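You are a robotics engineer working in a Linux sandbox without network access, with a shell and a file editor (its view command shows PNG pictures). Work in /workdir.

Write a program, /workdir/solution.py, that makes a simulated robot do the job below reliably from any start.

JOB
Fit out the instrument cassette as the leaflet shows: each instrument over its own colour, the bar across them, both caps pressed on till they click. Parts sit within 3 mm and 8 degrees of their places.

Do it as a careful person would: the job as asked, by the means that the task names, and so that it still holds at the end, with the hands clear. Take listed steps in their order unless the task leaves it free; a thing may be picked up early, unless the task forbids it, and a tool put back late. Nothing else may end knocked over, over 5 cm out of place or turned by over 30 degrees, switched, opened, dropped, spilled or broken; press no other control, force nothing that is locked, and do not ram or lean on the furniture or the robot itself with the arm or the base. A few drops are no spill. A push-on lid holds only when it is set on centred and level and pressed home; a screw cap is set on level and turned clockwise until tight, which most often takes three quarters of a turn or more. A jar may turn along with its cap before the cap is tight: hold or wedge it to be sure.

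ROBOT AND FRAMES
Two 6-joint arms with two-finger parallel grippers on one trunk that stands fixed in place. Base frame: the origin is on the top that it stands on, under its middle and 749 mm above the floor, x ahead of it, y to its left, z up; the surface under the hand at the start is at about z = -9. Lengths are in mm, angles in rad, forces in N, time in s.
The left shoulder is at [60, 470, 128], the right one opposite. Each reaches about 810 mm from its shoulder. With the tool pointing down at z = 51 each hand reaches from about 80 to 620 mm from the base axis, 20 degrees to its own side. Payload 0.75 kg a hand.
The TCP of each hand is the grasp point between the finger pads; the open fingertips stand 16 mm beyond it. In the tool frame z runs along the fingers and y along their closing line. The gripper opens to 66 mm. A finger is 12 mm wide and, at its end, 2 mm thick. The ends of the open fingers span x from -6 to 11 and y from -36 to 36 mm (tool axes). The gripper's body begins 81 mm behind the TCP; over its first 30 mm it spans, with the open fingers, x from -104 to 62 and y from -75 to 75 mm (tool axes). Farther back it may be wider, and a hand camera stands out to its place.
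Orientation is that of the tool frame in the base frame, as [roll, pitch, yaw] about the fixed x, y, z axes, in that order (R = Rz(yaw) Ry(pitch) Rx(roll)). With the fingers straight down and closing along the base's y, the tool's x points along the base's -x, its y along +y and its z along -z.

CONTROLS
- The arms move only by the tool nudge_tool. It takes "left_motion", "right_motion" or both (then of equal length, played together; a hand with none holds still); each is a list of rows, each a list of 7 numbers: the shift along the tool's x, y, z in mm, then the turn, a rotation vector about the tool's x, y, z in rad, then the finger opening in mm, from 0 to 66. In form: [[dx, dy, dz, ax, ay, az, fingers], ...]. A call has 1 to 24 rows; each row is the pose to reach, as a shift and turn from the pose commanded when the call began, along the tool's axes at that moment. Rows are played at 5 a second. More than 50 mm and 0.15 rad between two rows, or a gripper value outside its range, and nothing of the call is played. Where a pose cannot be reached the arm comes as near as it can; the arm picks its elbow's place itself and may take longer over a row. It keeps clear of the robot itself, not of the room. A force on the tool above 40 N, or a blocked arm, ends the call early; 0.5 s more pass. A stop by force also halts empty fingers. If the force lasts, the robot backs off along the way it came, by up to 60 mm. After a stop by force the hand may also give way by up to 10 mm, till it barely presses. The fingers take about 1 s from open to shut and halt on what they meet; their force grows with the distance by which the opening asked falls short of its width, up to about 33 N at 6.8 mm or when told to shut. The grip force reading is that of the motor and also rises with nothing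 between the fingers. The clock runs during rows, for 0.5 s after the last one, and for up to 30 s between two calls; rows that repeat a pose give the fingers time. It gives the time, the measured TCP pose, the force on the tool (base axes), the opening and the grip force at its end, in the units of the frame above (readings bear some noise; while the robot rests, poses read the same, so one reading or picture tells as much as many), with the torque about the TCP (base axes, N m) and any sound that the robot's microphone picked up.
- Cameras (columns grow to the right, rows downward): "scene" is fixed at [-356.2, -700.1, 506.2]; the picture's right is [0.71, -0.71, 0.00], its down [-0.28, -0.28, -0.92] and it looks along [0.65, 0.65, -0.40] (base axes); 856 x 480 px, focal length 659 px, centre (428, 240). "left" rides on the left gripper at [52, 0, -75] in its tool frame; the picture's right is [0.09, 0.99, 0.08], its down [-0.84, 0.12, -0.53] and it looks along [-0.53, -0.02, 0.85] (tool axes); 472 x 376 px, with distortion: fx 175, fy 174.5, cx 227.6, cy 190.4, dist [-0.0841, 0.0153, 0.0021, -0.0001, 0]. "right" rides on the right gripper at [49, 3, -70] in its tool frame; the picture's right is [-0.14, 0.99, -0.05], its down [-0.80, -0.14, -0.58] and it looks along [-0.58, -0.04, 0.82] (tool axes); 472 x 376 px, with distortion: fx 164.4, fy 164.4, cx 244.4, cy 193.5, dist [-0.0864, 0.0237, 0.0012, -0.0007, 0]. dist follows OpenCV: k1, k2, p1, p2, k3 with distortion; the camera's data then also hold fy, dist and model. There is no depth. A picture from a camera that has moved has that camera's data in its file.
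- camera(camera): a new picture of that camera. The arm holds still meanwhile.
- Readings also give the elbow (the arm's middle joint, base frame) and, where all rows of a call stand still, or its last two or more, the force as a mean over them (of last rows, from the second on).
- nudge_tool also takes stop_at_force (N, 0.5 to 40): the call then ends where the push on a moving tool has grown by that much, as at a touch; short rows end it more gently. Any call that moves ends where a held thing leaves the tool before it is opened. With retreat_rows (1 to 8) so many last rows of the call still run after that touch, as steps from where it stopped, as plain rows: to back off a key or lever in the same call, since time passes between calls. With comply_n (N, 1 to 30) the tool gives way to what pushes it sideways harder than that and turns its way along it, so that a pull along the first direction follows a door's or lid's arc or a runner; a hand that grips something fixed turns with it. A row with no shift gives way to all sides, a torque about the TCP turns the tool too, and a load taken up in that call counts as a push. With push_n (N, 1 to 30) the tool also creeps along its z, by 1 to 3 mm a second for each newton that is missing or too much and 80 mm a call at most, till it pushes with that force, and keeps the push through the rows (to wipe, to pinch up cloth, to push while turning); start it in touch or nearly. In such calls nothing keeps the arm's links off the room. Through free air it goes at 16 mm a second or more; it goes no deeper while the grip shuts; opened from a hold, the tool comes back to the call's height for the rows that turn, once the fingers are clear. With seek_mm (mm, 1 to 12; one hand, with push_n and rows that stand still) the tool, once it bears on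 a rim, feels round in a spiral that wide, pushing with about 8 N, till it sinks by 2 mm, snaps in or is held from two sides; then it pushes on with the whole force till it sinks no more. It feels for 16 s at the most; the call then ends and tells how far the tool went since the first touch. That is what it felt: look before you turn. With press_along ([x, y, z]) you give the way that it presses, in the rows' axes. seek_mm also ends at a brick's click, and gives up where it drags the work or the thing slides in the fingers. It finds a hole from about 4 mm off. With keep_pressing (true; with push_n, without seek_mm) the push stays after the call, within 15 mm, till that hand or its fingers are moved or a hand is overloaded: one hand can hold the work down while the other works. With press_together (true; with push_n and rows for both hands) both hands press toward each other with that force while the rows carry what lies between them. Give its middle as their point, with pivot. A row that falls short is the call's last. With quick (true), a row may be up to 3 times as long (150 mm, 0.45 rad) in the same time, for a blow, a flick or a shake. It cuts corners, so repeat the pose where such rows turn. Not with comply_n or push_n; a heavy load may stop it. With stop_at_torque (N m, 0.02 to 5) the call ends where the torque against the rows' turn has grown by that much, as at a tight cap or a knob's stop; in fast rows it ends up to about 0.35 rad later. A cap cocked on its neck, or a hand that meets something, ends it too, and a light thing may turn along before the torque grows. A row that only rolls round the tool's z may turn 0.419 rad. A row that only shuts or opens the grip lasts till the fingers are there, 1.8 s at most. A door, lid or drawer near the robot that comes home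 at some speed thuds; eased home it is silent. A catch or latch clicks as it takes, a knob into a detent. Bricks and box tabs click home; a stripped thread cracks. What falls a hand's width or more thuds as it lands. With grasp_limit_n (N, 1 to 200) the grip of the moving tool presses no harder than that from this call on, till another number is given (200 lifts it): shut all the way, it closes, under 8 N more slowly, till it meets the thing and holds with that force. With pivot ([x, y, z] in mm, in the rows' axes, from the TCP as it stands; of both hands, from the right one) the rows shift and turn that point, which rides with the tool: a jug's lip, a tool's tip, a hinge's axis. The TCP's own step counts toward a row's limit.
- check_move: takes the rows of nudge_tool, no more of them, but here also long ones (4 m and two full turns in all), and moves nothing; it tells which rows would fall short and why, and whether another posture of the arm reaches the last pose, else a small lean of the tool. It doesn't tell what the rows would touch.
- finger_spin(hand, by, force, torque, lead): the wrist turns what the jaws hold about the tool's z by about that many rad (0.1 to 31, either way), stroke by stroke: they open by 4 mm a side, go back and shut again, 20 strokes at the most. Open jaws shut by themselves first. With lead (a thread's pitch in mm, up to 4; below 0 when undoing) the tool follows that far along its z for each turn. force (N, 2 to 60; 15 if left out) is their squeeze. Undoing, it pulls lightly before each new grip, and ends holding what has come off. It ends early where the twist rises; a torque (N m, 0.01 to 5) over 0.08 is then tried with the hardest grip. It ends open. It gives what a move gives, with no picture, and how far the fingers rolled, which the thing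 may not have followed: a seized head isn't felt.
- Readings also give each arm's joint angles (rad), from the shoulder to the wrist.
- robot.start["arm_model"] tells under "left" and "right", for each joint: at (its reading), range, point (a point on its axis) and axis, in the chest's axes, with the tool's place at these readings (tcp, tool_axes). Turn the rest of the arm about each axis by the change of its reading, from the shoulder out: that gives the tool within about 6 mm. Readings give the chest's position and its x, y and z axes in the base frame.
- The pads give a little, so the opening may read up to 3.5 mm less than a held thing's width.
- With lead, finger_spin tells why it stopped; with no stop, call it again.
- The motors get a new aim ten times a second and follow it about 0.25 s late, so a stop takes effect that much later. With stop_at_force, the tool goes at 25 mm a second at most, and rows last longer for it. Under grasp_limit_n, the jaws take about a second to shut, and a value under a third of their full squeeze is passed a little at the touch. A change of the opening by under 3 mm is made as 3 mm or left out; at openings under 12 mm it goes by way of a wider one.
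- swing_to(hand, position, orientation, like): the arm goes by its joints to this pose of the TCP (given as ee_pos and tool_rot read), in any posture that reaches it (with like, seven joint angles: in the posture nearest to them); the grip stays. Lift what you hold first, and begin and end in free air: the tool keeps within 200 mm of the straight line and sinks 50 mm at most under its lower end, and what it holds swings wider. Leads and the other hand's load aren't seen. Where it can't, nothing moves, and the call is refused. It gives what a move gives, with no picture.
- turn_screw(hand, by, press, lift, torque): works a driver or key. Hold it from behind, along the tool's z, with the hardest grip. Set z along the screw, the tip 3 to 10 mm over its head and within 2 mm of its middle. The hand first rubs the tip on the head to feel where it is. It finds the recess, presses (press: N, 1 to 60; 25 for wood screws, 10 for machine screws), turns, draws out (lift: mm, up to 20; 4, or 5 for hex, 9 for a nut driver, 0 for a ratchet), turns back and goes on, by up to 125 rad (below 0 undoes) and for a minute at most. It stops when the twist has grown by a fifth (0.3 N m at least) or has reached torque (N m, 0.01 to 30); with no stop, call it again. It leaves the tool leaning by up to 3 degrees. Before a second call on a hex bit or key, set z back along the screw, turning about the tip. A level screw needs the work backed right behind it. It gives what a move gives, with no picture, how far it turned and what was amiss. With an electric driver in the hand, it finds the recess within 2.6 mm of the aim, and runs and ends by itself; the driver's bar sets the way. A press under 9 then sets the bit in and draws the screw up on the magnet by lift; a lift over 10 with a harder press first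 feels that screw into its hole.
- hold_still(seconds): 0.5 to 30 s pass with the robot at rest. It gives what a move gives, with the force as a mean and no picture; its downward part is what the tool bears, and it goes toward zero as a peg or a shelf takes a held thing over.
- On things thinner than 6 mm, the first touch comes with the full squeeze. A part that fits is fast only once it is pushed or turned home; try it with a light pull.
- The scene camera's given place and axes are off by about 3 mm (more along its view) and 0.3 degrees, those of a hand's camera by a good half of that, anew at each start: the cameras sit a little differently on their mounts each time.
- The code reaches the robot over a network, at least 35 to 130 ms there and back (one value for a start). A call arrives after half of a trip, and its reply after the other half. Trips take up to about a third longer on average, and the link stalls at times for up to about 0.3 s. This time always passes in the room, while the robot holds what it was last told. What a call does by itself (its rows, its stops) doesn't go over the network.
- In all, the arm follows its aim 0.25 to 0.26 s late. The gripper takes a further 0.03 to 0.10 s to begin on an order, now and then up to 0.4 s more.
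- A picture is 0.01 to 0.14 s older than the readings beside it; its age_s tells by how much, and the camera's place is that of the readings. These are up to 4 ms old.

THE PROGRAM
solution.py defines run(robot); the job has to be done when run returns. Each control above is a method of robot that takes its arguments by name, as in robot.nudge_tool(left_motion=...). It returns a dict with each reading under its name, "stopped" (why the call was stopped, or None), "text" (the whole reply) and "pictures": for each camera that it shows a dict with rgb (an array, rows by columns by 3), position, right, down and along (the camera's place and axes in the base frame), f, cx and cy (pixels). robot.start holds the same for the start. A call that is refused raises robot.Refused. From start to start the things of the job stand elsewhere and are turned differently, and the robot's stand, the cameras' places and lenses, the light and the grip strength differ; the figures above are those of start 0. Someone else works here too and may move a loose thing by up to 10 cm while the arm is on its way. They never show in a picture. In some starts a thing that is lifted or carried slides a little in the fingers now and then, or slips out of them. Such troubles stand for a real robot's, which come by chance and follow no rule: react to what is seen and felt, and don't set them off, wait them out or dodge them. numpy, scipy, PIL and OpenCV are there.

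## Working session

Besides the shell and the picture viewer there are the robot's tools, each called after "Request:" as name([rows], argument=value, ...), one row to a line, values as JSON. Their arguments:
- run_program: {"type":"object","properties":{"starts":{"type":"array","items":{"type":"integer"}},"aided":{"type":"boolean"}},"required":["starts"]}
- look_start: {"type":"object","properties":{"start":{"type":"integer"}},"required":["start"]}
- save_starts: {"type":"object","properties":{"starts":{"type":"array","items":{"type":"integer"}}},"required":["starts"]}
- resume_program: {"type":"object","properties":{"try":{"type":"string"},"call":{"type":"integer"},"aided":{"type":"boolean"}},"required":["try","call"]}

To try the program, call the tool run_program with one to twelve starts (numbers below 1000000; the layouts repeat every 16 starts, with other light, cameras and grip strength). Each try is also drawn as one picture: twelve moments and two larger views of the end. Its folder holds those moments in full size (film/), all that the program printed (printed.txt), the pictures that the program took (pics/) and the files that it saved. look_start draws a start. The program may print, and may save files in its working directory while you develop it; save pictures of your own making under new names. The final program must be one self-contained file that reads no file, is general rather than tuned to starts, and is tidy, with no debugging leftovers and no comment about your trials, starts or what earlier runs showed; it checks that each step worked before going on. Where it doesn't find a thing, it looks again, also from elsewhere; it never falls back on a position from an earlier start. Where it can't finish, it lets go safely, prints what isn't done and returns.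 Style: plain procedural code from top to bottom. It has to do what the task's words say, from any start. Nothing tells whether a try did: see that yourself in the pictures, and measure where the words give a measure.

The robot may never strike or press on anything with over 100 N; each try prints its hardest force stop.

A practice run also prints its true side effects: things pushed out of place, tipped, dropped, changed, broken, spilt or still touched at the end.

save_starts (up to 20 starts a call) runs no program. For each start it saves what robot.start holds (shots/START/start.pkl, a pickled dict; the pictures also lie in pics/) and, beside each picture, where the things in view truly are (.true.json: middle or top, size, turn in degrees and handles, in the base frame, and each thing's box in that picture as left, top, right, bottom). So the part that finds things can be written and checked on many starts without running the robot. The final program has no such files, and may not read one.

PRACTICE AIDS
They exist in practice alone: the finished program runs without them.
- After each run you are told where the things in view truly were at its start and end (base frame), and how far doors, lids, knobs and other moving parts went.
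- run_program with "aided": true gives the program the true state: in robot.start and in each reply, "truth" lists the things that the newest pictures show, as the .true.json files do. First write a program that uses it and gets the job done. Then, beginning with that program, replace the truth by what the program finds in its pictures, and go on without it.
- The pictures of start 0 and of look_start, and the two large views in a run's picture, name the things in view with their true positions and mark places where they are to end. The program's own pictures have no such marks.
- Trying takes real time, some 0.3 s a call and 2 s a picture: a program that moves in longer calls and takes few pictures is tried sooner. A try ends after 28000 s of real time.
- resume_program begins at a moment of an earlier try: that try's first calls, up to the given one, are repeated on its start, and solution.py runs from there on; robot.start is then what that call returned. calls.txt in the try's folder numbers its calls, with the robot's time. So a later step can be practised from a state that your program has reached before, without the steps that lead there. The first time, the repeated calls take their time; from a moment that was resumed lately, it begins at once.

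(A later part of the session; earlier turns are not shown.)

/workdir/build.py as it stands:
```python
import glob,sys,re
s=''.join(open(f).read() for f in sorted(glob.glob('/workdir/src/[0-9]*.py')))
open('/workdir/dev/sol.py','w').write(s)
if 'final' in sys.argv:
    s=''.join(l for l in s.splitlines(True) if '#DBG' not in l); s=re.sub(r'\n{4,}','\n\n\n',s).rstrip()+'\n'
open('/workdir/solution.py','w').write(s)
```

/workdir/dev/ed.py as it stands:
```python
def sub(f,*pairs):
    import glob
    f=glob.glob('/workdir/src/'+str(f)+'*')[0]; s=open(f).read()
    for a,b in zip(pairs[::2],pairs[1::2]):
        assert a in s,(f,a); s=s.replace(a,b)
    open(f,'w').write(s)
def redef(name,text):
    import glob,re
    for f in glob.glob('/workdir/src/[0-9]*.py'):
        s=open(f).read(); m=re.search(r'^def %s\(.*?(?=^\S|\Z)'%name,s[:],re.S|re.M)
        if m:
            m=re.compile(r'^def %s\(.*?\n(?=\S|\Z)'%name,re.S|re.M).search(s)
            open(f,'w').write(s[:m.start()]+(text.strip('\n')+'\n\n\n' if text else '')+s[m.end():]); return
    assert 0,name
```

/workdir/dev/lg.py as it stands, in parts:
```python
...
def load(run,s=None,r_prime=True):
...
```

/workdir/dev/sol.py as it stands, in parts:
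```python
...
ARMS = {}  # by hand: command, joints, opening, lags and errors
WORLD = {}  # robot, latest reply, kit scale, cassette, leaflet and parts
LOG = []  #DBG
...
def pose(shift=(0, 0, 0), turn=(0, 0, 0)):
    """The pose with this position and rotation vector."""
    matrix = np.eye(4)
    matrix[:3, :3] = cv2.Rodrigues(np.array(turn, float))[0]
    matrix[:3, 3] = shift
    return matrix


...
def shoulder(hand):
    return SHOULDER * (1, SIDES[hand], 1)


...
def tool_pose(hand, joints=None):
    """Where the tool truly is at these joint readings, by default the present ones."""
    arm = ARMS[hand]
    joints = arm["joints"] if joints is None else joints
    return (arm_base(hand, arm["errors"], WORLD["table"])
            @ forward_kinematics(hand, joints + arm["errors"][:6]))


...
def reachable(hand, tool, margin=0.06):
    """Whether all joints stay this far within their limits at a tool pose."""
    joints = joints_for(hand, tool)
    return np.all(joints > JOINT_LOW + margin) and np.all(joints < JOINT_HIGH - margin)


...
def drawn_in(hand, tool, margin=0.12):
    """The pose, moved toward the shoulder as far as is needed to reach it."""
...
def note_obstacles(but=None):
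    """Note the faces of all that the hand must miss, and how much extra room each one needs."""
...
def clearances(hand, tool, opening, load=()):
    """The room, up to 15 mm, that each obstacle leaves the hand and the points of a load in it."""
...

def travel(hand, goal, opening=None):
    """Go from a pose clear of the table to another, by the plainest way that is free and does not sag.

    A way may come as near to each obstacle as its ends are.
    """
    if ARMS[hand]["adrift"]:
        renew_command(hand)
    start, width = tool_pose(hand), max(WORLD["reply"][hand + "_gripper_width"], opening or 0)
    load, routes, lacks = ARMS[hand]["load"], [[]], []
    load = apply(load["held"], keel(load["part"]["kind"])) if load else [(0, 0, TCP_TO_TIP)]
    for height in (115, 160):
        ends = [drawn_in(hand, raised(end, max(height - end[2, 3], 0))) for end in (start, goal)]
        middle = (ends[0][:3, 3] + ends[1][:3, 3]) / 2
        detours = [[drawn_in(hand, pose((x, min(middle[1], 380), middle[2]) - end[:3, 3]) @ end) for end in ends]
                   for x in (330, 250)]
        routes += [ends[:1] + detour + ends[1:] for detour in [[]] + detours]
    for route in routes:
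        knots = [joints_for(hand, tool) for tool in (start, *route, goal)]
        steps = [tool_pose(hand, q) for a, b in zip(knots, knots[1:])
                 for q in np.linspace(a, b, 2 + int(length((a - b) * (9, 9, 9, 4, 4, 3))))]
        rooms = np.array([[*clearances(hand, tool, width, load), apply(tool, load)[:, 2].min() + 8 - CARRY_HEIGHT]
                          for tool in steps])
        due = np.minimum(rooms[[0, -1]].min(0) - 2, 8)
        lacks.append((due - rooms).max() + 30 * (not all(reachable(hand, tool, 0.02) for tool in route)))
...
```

```bash
cd /workdir && cat src/20_motion.py; cat dev/lg.py; cat dev/fw.py
```

```text
# ---------------------------------------------------------------- motion

class Setback(Exception):
    """A step went wrong in a way that a fresh attempt may put right."""


class NoWay(Setback):
    """A move was not begun, as something is in its way."""


def take_readings(reply, restart=False):
    """Note a reply's joint angles. After a stop, commands go on from about the measured poses."""
    WORLD["reply"] = reply
    WORLD["clicks"] += "snap" in str(reply.get("heard"))
    for hand, arm in ARMS.items():
        turn = Rotation.from_euler("xyz", reply[hand + "_tool_rot"]).as_rotvec()
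        to_tool, mirror = inverse(pose(reply[hand + "_ee_pos"], turn)), -SIDES[hand]
        joints = np.delete(reply[hand + "_joint angles"], 2) * (mirror, 1, 1, mirror, 1, mirror)

        def misfit(x):
            miss = to_tool @ forward_kinematics(hand, joints + x)
            return np.r_[miss[:3, 3] / 0.12, turn_of(miss) / 0.0009]

        arm["joints"] = joints + solve(misfit, [0.0007] * 6, rounds=2)
        if restart:
            arm.update(command=arm["joints"], adrift=True)


def renew_command(hand):
    """Command the present pose outright, so that further moves start from a known command."""
    aim = forward_kinematics(hand, ARMS[hand]["command"])
    take_readings(WORLD["robot"].swing_to(
        hand=hand, position=aim[:3, 3].tolist(), like=WORLD["reply"][hand + "_joint angles"],
        orientation=Rotation.from_matrix(aim[:3, :3]).as_euler("xyz").tolist()))
    ARMS[hand]["adrift"] = False


def rows_for(hand, commands, opening):
    """The arguments of a call that takes a hand through these joint commands."""
    origin, rows, last = inverse(forward_kinematics(hand, ARMS[hand]["command"])), [], np.zeros(3)
    for joints in commands:
        move = origin @ forward_kinematics(hand, joints)
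        turn = turn_of(move)
        last = turn if length(turn - last) < np.pi else turn * (1 - 2 * np.pi / length(turn))
        rows.append(np.r_[move[:3, 3], last, opening].tolist())
    return {hand + "_motion": rows}


def holds(hand, width, skew=0):
    """Whether the shut fingers have something this wide between them, askew by up to this angle."""
    return -4.5 < WORLD["reply"][hand + "_gripper_width"] - width < 1.8 + 15 * skew


def drive(hand, commands, opening=None, step=45, rest=0):
    """Move through joint commands, in rows of at most step mm, then rest for some rows."""
    arm = ARMS[hand]
    arm["opening"] = arm["opening"] if opening is None else opening
    path = [arm["command"]]
    for goal in commands:
        start = path[-1]
        trace = [forward_kinematics(hand, q) for q in np.linspace(start, goal, 7)]
        pieces = [inverse(a) @ b for a, b in zip(trace, trace[1:])]
        count = 1 + int(6 * max(max(length(p[:3, 3]) / step, length(turn_of(p)) / 0.14) for p in pieces))
        path += list(np.linspace(start, goal, count + 1)[1:])
    path = path[1:] + path[-1:] * rest
    while path:
        reply = WORLD["robot"].nudge_tool(**rows_for(hand, path[:24], arm["opening"]))
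        arm["command"], path = path[:24][-1], path[24:]
        stop = reply["stopped"] or ("out of reach" in reply["text"] and "out of reach")
        take_readings(reply, restart=bool(stop))
        LOG.append(("move", hand, arm["command"], arm["joints"], {k: v for k, v in reply.items() if k != "pictures"}))  #DBG
        if reply.get("heard"): note("heard", reply["heard"])  #DBG
        if stop:
            raise Setback(f"the {hand} arm stopped: {stop}")
        if arm["load"] and not holds(hand, arm["load"]["width"]):
            raise Setback(f"the {hand} hand lost its part")


def lags(hand, q):
    """By how much each joint trails its command when it goes down and when it goes up."""
    return ARMS[hand]["lag"] * (1, 0.6 * (np.sin(q[1] + 0.2) + np.sin(q[1] + q[2])), 1, 1, 1, 1)


def follow(hand, poses, opening=None, step=45, free=True):
    """Move through true tool poses, leading each joint by what friction makes it lag.

    After a move through free air, what is still missing corrects those lags.
    """
    arm = ARMS[hand]
    joints, lead, commands = arm["joints"], arm["command"] - arm["joints"], []
    for tool in poses:
        if not reachable(hand, tool, margin=0):
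            raise Setback(f"the {hand} arm cannot reach that far")
        goal = joints_for(hand, tool)
        moving, way = abs(goal - joints) > 0.0015, (goal > joints).astype(int)
        for q in (joints, goal) if abs(goal - joints).max() > 0.02 else (goal,):
            lead = np.where(moving, lags(hand, q)[way, range(6)], lead)
            commands.append(q + lead)
        joints = goal
    drive(hand, commands, opening, step, rest=1 + int(abs(joints - arm["joints"]).max() > 0.1))
    if free and not arm["adrift"]:
        arm["lag"][way, range(6)] += 0.2 * moving * np.clip(joints - arm["joints"], -0.015, 0.015)
    LOG.append(("goal", hand, joints, poses[-1], tool_pose(hand)))  #DBG


def settle(hand, tool, tolerance):
    """Go gently to a pose, aiming off by a share of each miss; return the last miss."""
    aim = tool
    for _ in range(3):
        follow(hand, [aim], step=15, free=False)
        miss = tips_of(tool_pose(hand)) - tips_of(tool)
        if length(miss) < tolerance or miss[2] > 8:
            break
        aim = pose(-0.4 * np.clip(miss, -4, 4)) @ aim
    note("settle", _ + 1, miss)  #DBG
    return miss


def relax(hand):
    """Stop pressing on anything, without moving."""
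    joints = ARMS[hand]["joints"]
    drive(hand, [joints + lags(hand, joints).mean(0)], step=10)


def set_fingers(hand, opening):
    drive(hand, [], opening, rest=3)


import pickle,time,glob,sys,numpy as np,cv2
sys.path.insert(0,'/workdir/dev')
import sol
from sol import *
from mont import mont
np.set_printoptions(precision=2,suppress=True,linewidth=170)
def show(ims,cols=2,sc=1.0,f='a'): mont([np.ascontiguousarray(i[...,::-1]) for i in ims],f'/workdir/v/{f}.png',cols,sc)
def load(run,s=None,r_prime=True):
    d=glob.glob('/workdir/runs/%03d_start%s'%(run,'*' if s is None else s))[0]
    L=pickle.load(open(d+'/log.pkl','rb')); LOG.clear()
    for e in L:
        if e[0]=='cal': WORLD.update(e[2],reply={'time_s':0},walls=[]); ARMS.update(e[3])
    P=[dict(e[1],truth=e[2]) for e in L if e[0]=='pic']
    for a in ARMS.values(): a['tints']=np.ones((1,3))
    if r_prime and len(P)>35: [prep(dict(P[i])) for i in (23,24,25,30,31,32)]
    return L,P
def notes():
    for e in LOG:
        if e[0]=='note': print(e[2])
    LOG.clear()
from cam import ruler
def plane(p,F,x0,x1,y0,y1,res,step=10,gain=1,gamma=1):
    X,Y=np.meshgrid(np.arange(x0,x1,res),np.arange(y1,y0,-res))
    im=sample(p['rgb'],project(p,apply(inverse(p['view'])@F,np.dstack([X,Y,0*X]))))
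    im=np.clip((im/255.)**gamma*255*gain,0,255).astype(np.uint8)
    return ruler(im,x0,y1,res,step) if step else im
def old6():
    load(11); from cam import pics
    P=pics('006_start0')
    for k,p in enumerate(P):
        h=p['hand']=p['name']; p['joints']=inverse_kinematics(h,stated_pose(p)@inverse(ARMS[h]['mount'])); p['view']=camera_pose(p,ARMS[h]['errors'],WORLD['table']); p['tool']=tool_pose(h,p['joints']); p['width']=p['read'][h+'_gripper_width']; p['id']=k
    return P
SIDE=np.array([[1,0,0,0],[0,0,-1,0],[0,1,0,0],[0,0,0,1.]])
def at(x,y,yaw,z=0): return pose((x,y,z),(0,0,np.radians(yaw)))
def prep(p):
    p['free']=free_of_fingers(p); p['colour']=balanced(p); return p
def truth(P): return list({(t['name'],round(t['centre'][0]/5),round(t['centre'][1]/5)):t for p in P for t in p['truth'] or []}.values())
def edge(p):
    im=p['rgb'].copy(); m=p['free'].astype(np.uint8); im[m!=cv2.dilate(m,np.ones((3,3)))]=(255,0,0); return im
SURV=[(10,0),(12,1),(12,3),(12,4),(12,9),(12,10),(12,11),(12,12),(12,14)]
def overlay(p,k,place,n=300,pad=14,edges=True,m=None):
    tc=inverse(p['view'])@place; pts=outline(k,place,p['view'][:3,3])[0]; px=project(p,apply(tc,pts)); q=np.clip(px[px[:,0]>-1e3],0,(471,375))
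    if not len(q): return np.zeros((n,m or n,3),np.uint8)
    m=m or n; c=(q.min(0)+q.max(0))/2; z=min(m/(np.ptp(q[:,0])+2*pad),n/(np.ptp(q[:,1])+2*pad)); A=np.array([[z,0,m/2-c[0]*z],[0,z,n/2-c[1]*z]])
    im=cv2.warpAffine(p['rgb'],A,(m,n),flags=cv2.INTER_CUBIC)
    for a in px: cv2.circle(im,tuple(np.int32(16*(A@np.r_[a,1]))),10,(255,255,0) if k!='yellow' else (0,0,255),-1,cv2.LINE_AA,4)
    return im
def label(im,t): cv2.putText(im,t,(3,14),0,.45,(255,255,255),1,cv2.LINE_AA); return im
from lg import *
# fw.py run start cols scale call-numbers...
r,s,cols,sc=sys.argv[1:5]
d='/workdir/runs/%03d_start%s/'%(int(r),s)
F=sorted(glob.glob(d+'pics/*.png'),key=lambda f:int(f.split('/')[-1].split('_')[0]))
C=[l.split()[0] for l in open(d+'calls.txt') if 'camera' in l]
F=F[-len(C):]
show([label(np.ascontiguousarray(cv2.imread(F[C.index(n)])[...,::-1]),n+' '+F[C.index(n)].split('/')[-1]) for n in sys.argv[5:]],int(cols),float(sc))
```

```bash
cd /workdir/dev && cat > t1.py <<'EOF'
from lg import *
L,P=load(47,129)
W=[e for e in L if e[0]=='world'][0]; WORLD.update(pickle.loads(W[1]),berth=7); WORLD.pop('robot',None)
for w in WORLD['walls']: print('wall',np.array(w).min(0),np.array(w).max(0), w[::2,:2].round())
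for w in WORLD['leaflets']: print('leaf',np.array(w)[[0,2,4,6]].round())
for e in L:
    if e[0]=='note' and ('leaflet' in e[2] or 'edge' in e[2]): print(e[1:])
for e in L:
    if e[0]=='move' and 714<e[4]['time_s']<735:
        r=e[4]; print(r['time_s'],e[2],e[3],r['left_ee_pos'],r['left_elbow'],r['left_force'],r['stopped'])
EOF
python3 t1.py; grep -n "leaflet\|edge" ../runs/047_start{145,161}/notes.txt ../runs/046_start113/notes.txt
```

```text
wall [-949.69  554.14 -500.  ] [1232.8  2736.64 1500.  ] [[-758.  554.]
 [-950. 2545.]
 [1233.  746.]
 [1041. 2737.]]
wall [ 522.79 -825.07 -500.  ] [2705.29 1357.43 1500.  ] [[ 714. -825.]
 [ 523. 1166.]
 [2705. -633.]
 [2514. 1357.]]
leaf [[ 434. -116.    0.]
 [ 608. -116.  300.]
 [ 442.  375.    0.]
 [ 616.  375.  300.]]
leaf [[ 539. -870.    0.]
 [ 716. -870.  300.]
 [ 497. -412.    0.]
 [ 675. -412.  300.]]
(98.7, 'leaflet 467 645 [435.68   0.02   0.58] [-116.14  374.54] 271.59')
(98.7, 'leaflet 115 158 [460.2   -0.09   0.59] [-870.21 -411.66] 232.19')
(150.3, 'edge 0.07 [238.75 636.06] 0.1')
714.7 [ 0.33 -0.33  2.36 -0.06  1.12 -2.66] [ 0.33 -0.31  2.36 -0.06  1.12 -2.66] [277.3, 532.7, 95.6] [25.7, 458.1, 431.9] [10.6, 5.6, 1.2] None
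723.8 [ 0.01 -0.66  2.36 -0.06  1.46 -0.18] [ 0.01 -0.64  2.36 -0.06  1.46 -0.18] [218.8, 460.4, 162.0] [-71.9, 468.0, 403.8] [10.0, 1.0, 3.8] None
728.7 [-0.27 -0.88  2.49 -0.06  1.58  2.32] [-0.27 -0.88  2.49 -0.06  1.58  2.32] [149.3, 432.8, 153.7] [-126.1, 521.0, 366.0] [-0.8, -2.1, 0.5] stopped in row 22 (left hand): the arm was blocked (upper arm on something outside); the commanded pose is now the measured one
734.5 [-0.97  0.15  1.73 -0.07  1.26 -0.97] [-0.97  0.16  1.75 -0.06  1.26 -0.96] [268.8, 147.2, 117.8] [120.1, 383.0, 414.9] [-7.0, 12.5, -1.8] None
../runs/047_start145/notes.txt:41:101 leaflet 453 553 [436.94   0.     0.58] [-119.61  352.8 ] 271.07
../runs/047_start145/notes.txt:42:101 leaflet 72 85 [460.75  -0.1    0.55] [-754.49 -426.5 ] 189.35
../runs/047_start145/notes.txt:65:153 edge 0.07 [238.94 634.07] 0.1
../runs/047_start161/notes.txt:41:102 leaflet 543 654 [432.98   0.03   0.58] [-113.43  354.57] 284.19
../runs/047_start161/notes.txt:64:154 edge 0.06 [243.84 636.53] 0.09
../runs/046_start113/notes.txt:41:100 leaflet 536 659 [438.48   0.     0.58] [-115.62  354.06] 271.19
../runs/046_start113/notes.txt:42:100 leaflet 83 103 [469.4   -0.1    0.53] [-871.89 -431.01] 208.92
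../runs/046_start113/notes.txt:65:151 edge 0.06 [238.18 642.03] 0.1
```

View /workdir/runs/047_start129/film.png

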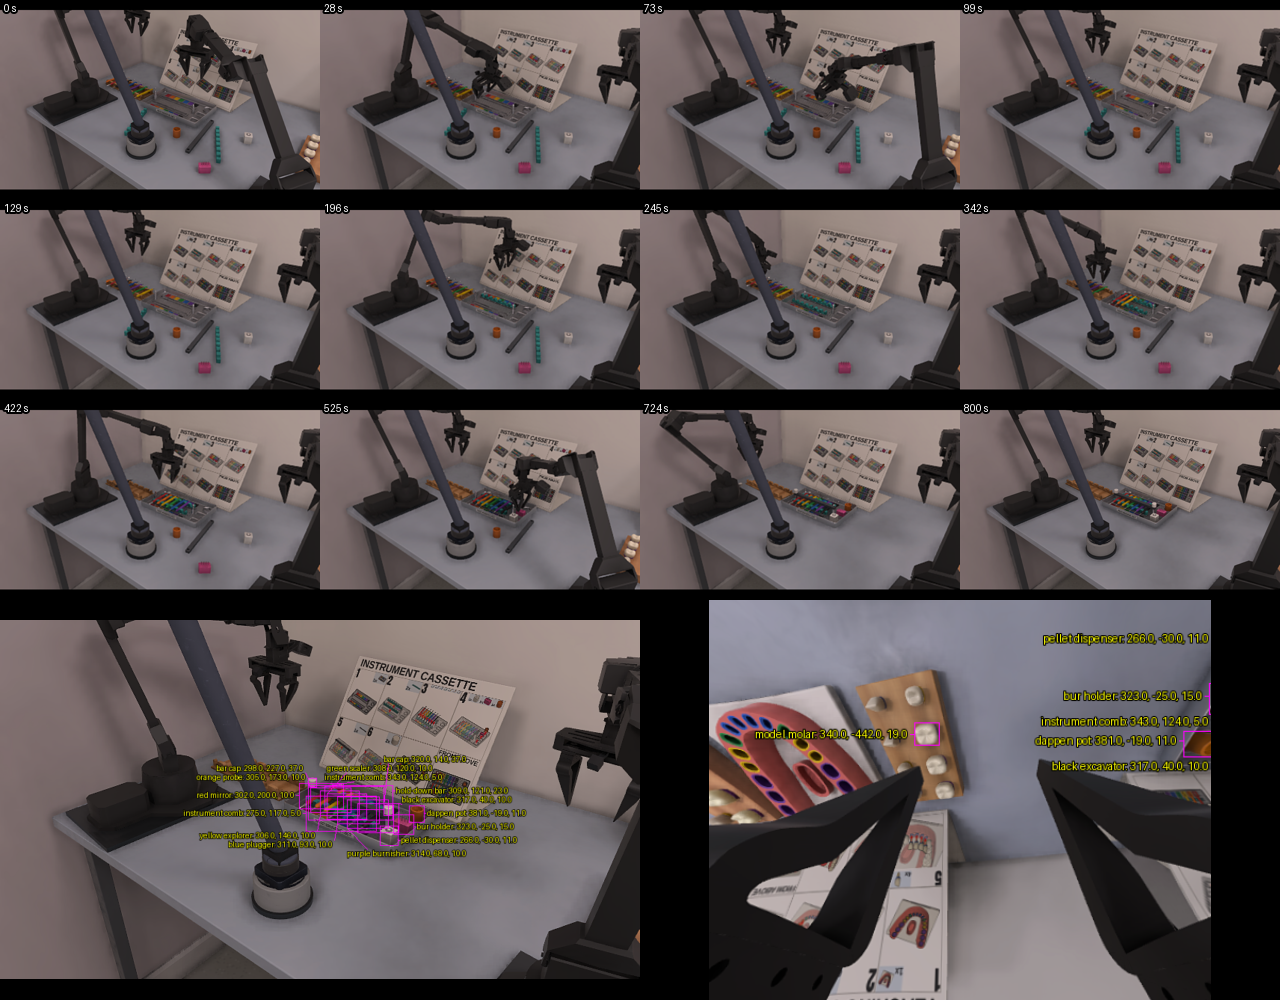

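```bash
cd /workdir && cat src/10_geometry.py; ls runs/047_start129/film/; grep -n "72[0-9]\.\|71[4-9]\." runs/047_start129/calls.txt | cut -c1-250
```

```text
# ---------------------------------------------------------------- geometry

def pose(shift=(0, 0, 0), turn=(0, 0, 0)):
    """The pose with this position and rotation vector."""
    matrix = np.eye(4)
    matrix[:3, :3] = cv2.Rodrigues(np.array(turn, float))[0]
    matrix[:3, 3] = shift
    return matrix


def inverse(matrix):
    return np.linalg.inv(matrix)


def apply(matrix, points):
    return np.asarray(points, float) @ matrix[:3, :3].T + matrix[:3, 3]


def turn_of(matrix):
    return Rotation.from_matrix(matrix[:3, :3]).as_rotvec()


def yaw_of(matrix):
    return np.arctan2(matrix[1, 0], matrix[0, 0])


def raised(matrix, height):
    return pose((0, 0, height)) @ matrix


def length(vectors):
    return np.linalg.norm(vectors, axis=-1)


def levelled(matrix):
    return pose(matrix[:3, 3], (0, 0, yaw_of(matrix)))


def upright(matrix):
    return matrix[2, 2] > 0.9


def tips_of(tool):
    return apply(tool, (0, 0, TCP_TO_TIP))


def pointing_down(point, yaw=0.0, lean=(0, 0)):
    """A tool pose at point, its wrist leaning toward x and y by the given angles."""
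    return pose(point, (-lean[1], lean[0], 0)) @ pose(turn=(0, 0, yaw)) @ np.diag([-1, 1, -1, 1])


def solve(residuals, spread, rounds=3, start=None):
    """Robust least squares for unknowns that are expected to be within spread of zero."""
    spread = np.asarray(spread, float)
    unit = np.eye(len(spread))
    x = np.zeros(len(spread)) if start is None else start / spread
    for _ in range(rounds):
        misfit = residuals(x * spread)
        slopes = np.array([residuals((x + 1e-4 * e) * spread) - misfit for e in unit]) / 1e-4
        weighted = slopes / (1 + (misfit / max(2.5, 3 * np.median(abs(misfit)))) ** 2)
        x -= np.linalg.solve(weighted @ slopes.T + unit, weighted @ misfit + x)
    return x * spread


def shoulder(hand):
    return SHOULDER * (1, SIDES[hand], 1)


def forward_kinematics(hand, q):
    """The tool's pose at these joint angles, for an arm without errors."""
    return (pose(shoulder(hand), (0, 0, q[0])) @ pose(turn=(0, q[1], 0))
            @ pose(UPPER_ARM, (0, q[2], 0)) @ pose((0, 0, FOREARM), (0, 0, q[3]))
            @ pose(turn=(0, q[4], 0)) @ pose((0, 0, WRIST_TO_TCP), (0, 0, q[5])))


def inverse_kinematics(hand, tool):
    """Joint angles for a tool pose; the elbow comes out straight where it is too far."""
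    x, y, z = tool[:3, 3] - WRIST_TO_TCP * tool[:3, 2] - shoulder(hand)
    upper, crook = length(UPPER_ARM), np.arctan2(UPPER_ARM[0], UPPER_ARM[2])
    cosine = (x * x + y * y + z * z - upper ** 2 - FOREARM ** 2) / (2 * upper * FOREARM)
    bend = np.arccos(np.clip(cosine, -1, 1))
    waist = np.arctan2(y, x)
    slope = (np.arctan2(np.hypot(x, y), z)
             - np.arctan2(FOREARM * np.sin(bend), upper + FOREARM * np.cos(bend)))
    wrist = pose(turn=(0, -slope - bend, 0)) @ pose(turn=(0, 0, -waist)) @ tool
    return np.array([waist, slope - crook, bend + crook, np.arctan2(wrist[1, 2], wrist[0, 2]),
                     np.arccos(np.clip(wrist[2, 2], -1, 1)), np.arctan2(wrist[2, 1], -wrist[2, 0])])


def arm_base(hand, errors, table):
    """What takes poses from an arm's nominal base frame to the world."""
    centre = shoulder(hand)
    return pose(centre + errors[12:15] - (0, 0, table), (*errors[15:], 0)) @ pose(-centre)


def tool_pose(hand, joints=None):
    """Where the tool truly is at these joint readings, by default the present ones."""
    arm = ARMS[hand]
    joints = arm["joints"] if joints is None else joints
    return (arm_base(hand, arm["errors"], WORLD["table"])
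            @ forward_kinematics(hand, joints + arm["errors"][:6]))


def joints_for(hand, tool):
    """The joint readings at which the tool truly has this pose."""
    errors = ARMS[hand]["errors"]
    base = arm_base(hand, errors, WORLD["table"])
    return inverse_kinematics(hand, inverse(base) @ tool) - errors[:6]


def reachable(hand, tool, margin=0.06):
    """Whether all joints stay this far within their limits at a tool pose."""
    joints = joints_for(hand, tool)
    return np.all(joints > JOINT_LOW + margin) and np.all(joints < JOINT_HIGH - margin)


def box(size, shift=(0, 0, 0)):
    """The corners of a box that stands on the middle of its bottom."""
    return np.array(list(itertools.product((-0.5, 0.5), (-0.5, 0.5), (0, 1)))) * size + shift


00_0s.png
01_28s.png
02_73s.png
03_99s.png
04_129s.png
05_196s.png
06_245s.png
07_342s.png
08_422s.png
09_525s.png
10_724s.png
11_800s.png
564:564 714.7 s nudge_tool
565:565 714.8 s camera
566:566 718.0 s check_move
567:567 718.1 s check_move
568:568 718.2 s check_move
569:569 718.3 s check_move
570:570 723.8 s nudge_tool
571:571 728.7 s nudge_tool
572:572 729.5 s swing_to
```

```bash
cd /workdir && grep -n "def drawn_in" -A14 src/*.py; cd dev; cat > t2.py <<'EOF'
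from lg import *
L,P=load(47,129)
W=[e for e in L if e[0]=='world'][0]; WORLD.update(pickle.loads(W[1]),berth=7); WORLD.pop('robot',None)
WORLD['parts']=[]; note_obstacles()
M=[e for e in L if e[0]=='move' and 714<e[4]['time_s']<730]
for e in M:
    t=tool_pose('left',e[3]); print(t[:3,3],clearances('left',t,66).round()[-12:], e[4]['text'][:300])
EOF
python3 t2.py
```

```text
src/40_cassette.py:138:def drawn_in(hand, tool, margin=0.12):
src/40_cassette.py-139-    """The pose, moved toward the shoulder as far as is needed to reach it."""
src/40_cassette.py-140-    toward = (shoulder(hand) - tool[:3, 3]) * (1, 1, 0)
src/40_cassette.py-141-    for share in np.arange(0, 0.6, 0.02):
src/40_cassette.py-142-        if reachable(hand, pose(toward * share) @ tool, margin):
src/40_cassette.py-143-            break
src/40_cassette.py-144-    return pose(toward * share) @ tool
src/40_cassette.py-145-
src/40_cassette.py-146-
src/40_cassette.py-147-def sight_cassette(hand, tool, pictures):
src/40_cassette.py-148-    """Look at the cassette from a tool pose and improve the calibration with what is seen."""
src/40_cassette.py-149-    tool = drawn_in(hand, tool)
src/40_cassette.py-150-    if not reachable(hand, tool, margin=0):
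src/40_cassette.py-151-        return False
src/40_cassette.py-152-    follow(hand, [tool])
[280.1  535.7  104.12] [15. 15. 15. 15. 15. 15. 15. 15. 15. 15. 15. 15.] time_s: 714.7
left_ee_pos: [277.3, 532.7, 95.6]
left_tool_rot: [3.086, 0.002, -0.131]
left_force: [10.6, 5.6, 1.2]
left_mean force: [11.05, 4.14, 1.54]
left_moment: [-0.09, 0.28, -0.02]
left_gripper_width: 65.9
left_grasp_force: 0.0
left_joint angles: [-0.325, -0.314, 0.0, 2.358, 0.056, 1.124, 2.66]
[223.06 465.04 169.88] [15. 15. 15. 15. 15. 15. 15. 15. 15. 15. 15. 15.] time_s: 723.8
left_ee_pos: [218.8, 460.4, 162.0]
left_tool_rot: [-3.089, -0.04, -2.939]
left_force: [10.0, 1.0, 3.8]
left_moment: [0.11, -0.29, 0.02]
left_gripper_width: 65.9
left_grasp_force: 0.0
left_joint angles: [-0.014, -0.644, 0.0, 2.356, 0.059, 1.459, 0.182]
left_elbow: [-71.9, 468.0, 403.8]

[155.96 437.62 160.85] [ 15.  15.  15.  15.  15. -15.  15.  15.  15.  15.  15.  15.] time_s: 728.7
left_ee_pos: [149.3, 432.8, 153.7]
left_tool_rot: [-3.141, 0.082, 0.553]
left_force: [-0.8, -2.1, 0.5]
left_moment: [0.17, 0.27, 0.0]
left_gripper_width: 65.9
left_grasp_force: 0.0
left_joint angles: [0.271, -0.878, 0.0, 2.492, 0.059, 1.583, -2.32]
left_elbow: [-126.1, 521.0, 366.0]
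ri
```

View /workdir/runs/047_start129/film/10_724s.png

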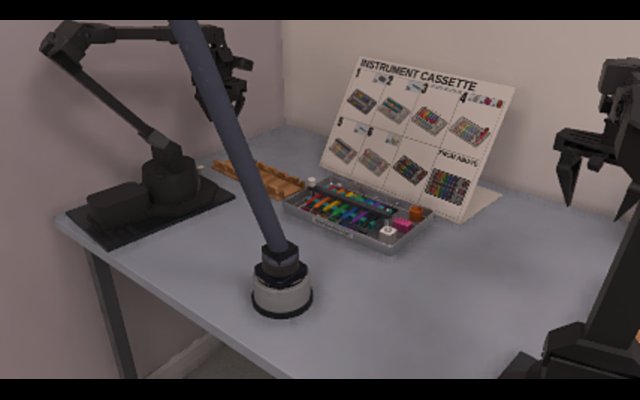

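```bash
cd /workdir && cat > /tmp/e.py <<'EOF'
import sys
sys.path.insert(0,'/workdir/dev')
from ed import *
redef('drawn_in', '''def drawn_in(hand, tool, margin=0.12):
    """The pose, moved toward the shoulder as far as is needed to reach it, if that helps."""
    toward = (shoulder(hand) - tool[:3, 3]) * (1, 1, 0)
    for least, share in itertools.product((margin, 0.02), np.arange(0, 0.6, 0.02)):
        if reachable(hand, pose(toward * share) @ tool, least):
            return pose(toward * share) @ tool
    return tool
''')
sub('50','''def travel(hand, goal''','''def swung_to(hand, tool, point):
    """The tool's pose at another point, turned as the arm's swing to there turns it."""
    old, new = (complex(*(spot - shoulder(hand))[:2]) for spot in (tool[:3, 3], point))
    return drawn_in(hand, pose(point, (0, 0, np.angle(new / old))) @ pose(-tool[:3, 3]) @ tool)


def travel(hand, goal''',
'''        detours = [[drawn_in(hand, pose((x, min(middle[1], 380), middle[2]) - end[:3, 3]) @ end) for end in ends]
                   for x in (330, 250)]
''','''        detours = [[swung_to(hand, end, (x, min(middle[1], 380), middle[2])) for end in ends] for x in (330, 250)]
''')
EOF
cp dev/sol.py /tmp/sol_old.py; python3 /tmp/e.py; python3 build.py; cd dev; cat > t3.py <<'EOF'
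from lg import *
import sol
for r,s in [(47,129),(47,161),(47,145),(47,120),(47,130),(46,113),(46,110),(46,116)]:
    L,P=load(r,s,False)
    W=[e for e in L if e[0]=='world'][0]; WORLD.update(pickle.loads(W[1]),berth=7); WORLD.pop('robot',None)
    WORLD['parts']=[]; note_obstacles()
    sol.follow=lambda *a,**k:None
    last={}
    for i,e in enumerate(L):
        if e[0]=='move': last[e[1]]=e
        if e[0]=='note' and e[2].startswith('travel') and i>L.index(W):
            g=next((x for x in L[i:] if x[0]=='goal'),None)
            h=g[1]; ARMS[h].update(joints=last[h][3],adrift=False,load=None); WORLD['reply']=last[h][4]
            LOG.clear()
            try: travel(h,g[3],66)
            except NoWay: pass
            print(r,s,e[1],e[2][:110],'\n      ->',LOG[-1][2] if LOG else 'direct')
EOF
sed -i 's/ and i>L.index(W)/ and e[1]>160/' t3.py; python3 t3.py
```

```text
47 129 213.5 travel [18.43 -2.  ] -1 [ 223. -174.   87.] [276. 100.  91.] 
      -> direct
47 129 577.7 travel [12.82 -2.  ] -1 [ 166. -117.   79.] [313.  77.  87.] 
      -> direct
47 129 625.2 travel [ 6.68 -2.  ] -1 [389. 600.  81.] [298. 233.  86.] 
      -> travel [ 1.07 -2.37] -5 [389. 600.  81.] [298. 233.  86.]
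47 129 644.7 travel [ 2.92 -6.58] -5 [298. 238. 120.] [205. 562.  84.] 
      -> travel [ 2.92 -6.58] -5 [298. 238. 120.] [205. 562.  84.]
47 129 690.5 travel [ 3.7   3.7  -3.17] -5 [243. 480. 104.] [198. 547. 104.] 
      -> travel [ 3.7   3.7  -3.17] -5 [243. 480. 104.] [198. 547. 104.]
47 129 698.0 travel [ 4.72  4.89 -4.79] -5 [197. 545. 105.] [216. 585. 127.] 
      -> travel [ 4.72  4.89 -4.79] -5 [197. 545. 105.] [216. 585. 127.]
47 129 706.3 travel [21.31 21.52 43.58 34.7  22.12 33.69 22.13] -8 [215. 582. 128.] [280. 536. 104.] 
      -> travel [21.31 21.52 -6.71] -5 [215. 582. 128.] [280. 536. 104.]
47 129 714.7 travel [27.64 27.63 47.54 37.55 27.69 33.8  22.15] -8 [280. 536. 104.] [235. 557.  99.] 
      -> direct
47 129 748.5 travel [ 5.29  5.4  31.4  61.96  5.85 27.08 50.82] -8 [182. 547. 132.] [277. 530. 104.] 
      -> travel [ 5.29  5.4  -2.92] -22 [182. 547. 132.] [277. 530. 104.]
47 129 755.5 travel [19.08 19.08 46.97 65.46 19.14 32.88 50.96] -8 [279. 531. 104.] [232. 549. 100.] 
      -> travel [19.08 19.08 -7.  ] -23 [279. 531. 104.] [232. 549. 100.]
47 161 218.3 travel [18.57 -2.  ] -1 [ 224. -174.   86.] [276.  99.  91.] 
      -> direct
47 161 598.4 travel [14.15 -2.  ] -1 [ 164. -117.   82.] [313.  76.  88.] 
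      -> direct
47 161 704.9 travel [14.16 14.16 -3.56] -4 [265. 502. 103.] [199. 549. 104.] 
      -> travel [14.16 14.16 -3.56] -4 [265. 502. 103.] [199. 549. 104.]
47 161 751.0 travel [31.05 31.18  2.72 -3.55] -4 [208. 581. 130.] [282. 552. 104.] 
      -> travel [31.05 31.18 -6.7 ] -4 [208. 581. 130.] [282. 552. 104.]
47 161 769.8 travel [21.33 21.18  3.62 -2.93] -4 [282. 553. 104.] [251. 553.  94.] 
      -> travel [21.33 21.18 -7.  ] -22 [282. 553. 104.] [251. 553.  94.]
47 145 217.3 travel [18.86 -2.  ] -1 [ 224. -173.   88.] [276. 101.  90.] 
      -> direct
47 145 582.9 travel [12.08 -2.  ] -1 [ 164. -116.   83.] [313.  78.  88.] 
      -> direct
47 145 628.1 travel [ 0.13 -2.  ] -5 [389. 599.  82.] [299. 222.  86.] 
      -> direct
47 145 686.3 travel [ 9.13  9.12 -3.19] -5 [259. 495. 103.] [197. 549. 104.] 
      -> travel [ 9.13  9.12 -3.19] -5 [259. 495. 103.] [197. 549. 104.]
47 145 695.2 travel [15.57 15.57 -2.  ] -5 [196. 550. 104.] [267. 504. 104.] 
      -> travel [15.57 15.57 -2.  ] -5 [196. 550. 104.] [267. 504. 104.]
47 145 704.5 travel [12.66 12.65 -2.01] -5 [266. 506. 104.] [230. 555. 100.] 
      -> travel [12.66 12.65 -2.01] -5 [266. 506. 104.] [230. 555. 100.]
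47 120 625.8 travel [ 7.81 -2.  ] -1 [ 399. -212.   83.] [355.  21.  87.] 
      -> direct
47 120 686.9 travel [28.13 19.32 -7.  ] -37 [358. 165. 120.] [578. 414.  86.] 
      -> travel [28.13 19.32 -7.  ] -23 [358. 165. 120.] [578. 414.  86.]
47 120 704.4 travel [60.92 44.65 27.11 26.87 29.17 13.24 11.12] -3 [601. 370.  81.] [354. -33.  85.] 
      -> travel [66.35 64.71 25.56 27.   42.48 24.69 21.24] -3 [601. 370.  81.] [354. -33.  85.]
47 130 216.0 travel [39.15 24.3  17.87 12.97  9.76 -0.22] -3 [ 486. -188.   85.] [272. 119.  90.] 
      -> direct
47 130 285.4 travel [ 2.53 -2.  ] -1 [333. 585.  74.] [295. 190.  77.] 
      -> travel [ 2.53 -2.  ] -1 [333. 585.  74.] [295. 190.  77.]
47 130 383.4 travel [ 6.97 -2.  ] -1 [317. 551.  75.] [304. 116.  78.] 
      -> travel [ 6.97 -2.  ] -1 [317. 551.  75.] [304. 116.  78.]
47 130 598.9 travel [16.33 -2.  ] -1 [ 324. -220.   81.] [306.  96.  87.] 
      -> direct
46 113 212.8 travel [18.35 -2.  ] -1 [ 224. -175.   87.] [276. 100.  90.] 
      -> direct
46 113 574.0 travel [13.28 -2.  ] -1 [ 163. -118.   81.] [313.  77.  89.] 
      -> direct
46 113 687.4 travel [31.73 31.65 23.83  6.47 32.01  6.06  6.46] -5 [221. 579.  82.] [225. 572. 104.] 
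      -> travel [31.73 31.65 -2.  ] -5 [221. 579.  82.] [225. 572. 104.]
46 113 704.6 travel [25.52 25.59 24.    6.48 25.82  6.17  6.46] -5 [225. 571. 105.] [172. 550. 105.] 
      -> travel [25.52 25.59 -2.  ] -5 [225. 571. 105.] [172. 550. 105.]
46 113 726.6 travel [ 0.78 -5.7 ] -36 [174. 551. 106.] [193. 590. 100.] 
      -> travel [ 0.78  0.44 -2.13] -5 [174. 551. 106.] [193. 590. 100.]
46 110 225.7 travel [64.06 37.11 48.42 48.36 -2.  ] -1 [ 347. -103.   85.] [360. 114.  90.] 
      -> direct
46 110 580.6 travel [25.77 19.81 -2.25] -3 [522. -67. 109.] [ 447. -275.  115.] 
      -> travel [25.77 19.81 -2.25] -3 [522. -67. 109.] [ 447. -275.  115.]
46 110 603.9 travel [47.84 16.63 -2.  ] -1 [ 382. -253.   84.] [394.  86.  84.] 
      -> travel [12.38 -7.  ] -23 [ 382. -253.   84.] [394.  86.  84.]
46 110 690.9 travel [18.49  1.58 -2.  ] -1 [578. 394.  81.] [392.  38.  85.] 
      -> travel [28.67 20.26  6.34  5.2  -2.34] -3 [578. 394.  81.] [392.  38.  85.]
46 116 221.0 travel [10.88 -2.  ] -1 [473.  27.  83.] [319.  74.  87.] 
      -> direct
46 116 513.8 travel [ 4.22  4.07 -7.  ] -37 [384. -59. 119.] [ 523. -350.  115.] 
      -> travel [ 4.22  4.07 -7.  ] -23 [384. -59. 119.] [ 523. -350.  115.]
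46 116 534.1 travel [ 5.77  2.35 -2.  ] -1 [ 527. -361.   89.] [354. -49.  94.] 
      -> travel [ 5.77  2.35 -7.  ] -23 [ 527. -361.   89.] [354. -49.  94.]
46 116 686.6 travel [ 1.05 -2.83] -1 [438. 545.  83.] [351. 196.  84.] 
      -> direct
```

```bash
cd /workdir && cat > /tmp/e.py <<'EOF'
import sys
sys.path.insert(0,'/workdir/dev')
from ed import *
sub('50','''        middle = (ends[0][:3, 3] + ends[1][:3, 3]) / 2
        detours = [[swung_to(hand, end, (x, min(middle[1], 380), middle[2])) for end in ends] for x in (330, 250)]
''','''        _, y, z = (ends[0][:3, 3] + ends[1][:3, 3]) / 2
        detours = [[swung_to(hand, end, (x, min(end[1, 3] if apart else y, 380), z)) for end in ends]
                   for x, apart in ((330, False), (330, True), (250, False))]
''')
EOF
python3 /tmp/e.py; python3 build.py; cd dev; sed -i 's/travel(h,g\[3\],66)/travel(h,g[3])/' t3.py; python3 t3.py | grep -A1 "47 120\|46 110\|47 130 216"
```

```text
47 120 625.8 travel [ 7.81 -2.  ] -1 [ 399. -212.   83.] [355.  21.  87.] 
      -> direct
47 120 686.9 travel [28.13 19.32 -7.  ] -37 [358. 165. 120.] [578. 414.  86.] 
      -> travel [20.83 13.69 -7.  ] -23 [358. 165. 120.] [578. 414.  86.]
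47 120 704.4 travel [60.92 44.65 27.11 26.87 29.17 13.24 11.12] -3 [601. 370.  81.] [354. -33.  85.] 
      -> travel [60.92 44.65 27.12 -2.  ] -4 [601. 370.  81.] [354. -33.  85.]
47 130 216.0 travel [39.15 24.3  17.87 12.97  9.76 -0.22] -3 [ 486. -188.   85.] [272. 119.  90.] 
      -> direct
--
46 110 225.7 travel [64.06 37.11 48.42 48.36 -2.  ] -1 [ 347. -103.   85.] [360. 114.  90.] 
      -> direct
46 110 580.6 travel [25.77 19.81 -2.25] -3 [522. -67. 109.] [ 447. -275.  115.] 
      -> travel [25.77 19.81 -2.25] -3 [522. -67. 109.] [ 447. -275.  115.]
46 110 603.9 travel [47.84 16.63 -2.  ] -1 [ 382. -253.   84.] [394.  86.  84.] 
      -> travel [12.38 -7.  ] -23 [ 382. -253.   84.] [394.  86.  84.]
46 110 690.9 travel [18.49  1.58 -2.  ] -1 [578. 394.  81.] [392.  38.  85.] 
      -> travel [18.49  1.58 -4.58] -1 [578. 394.  81.] [392.  38.  85.]
```

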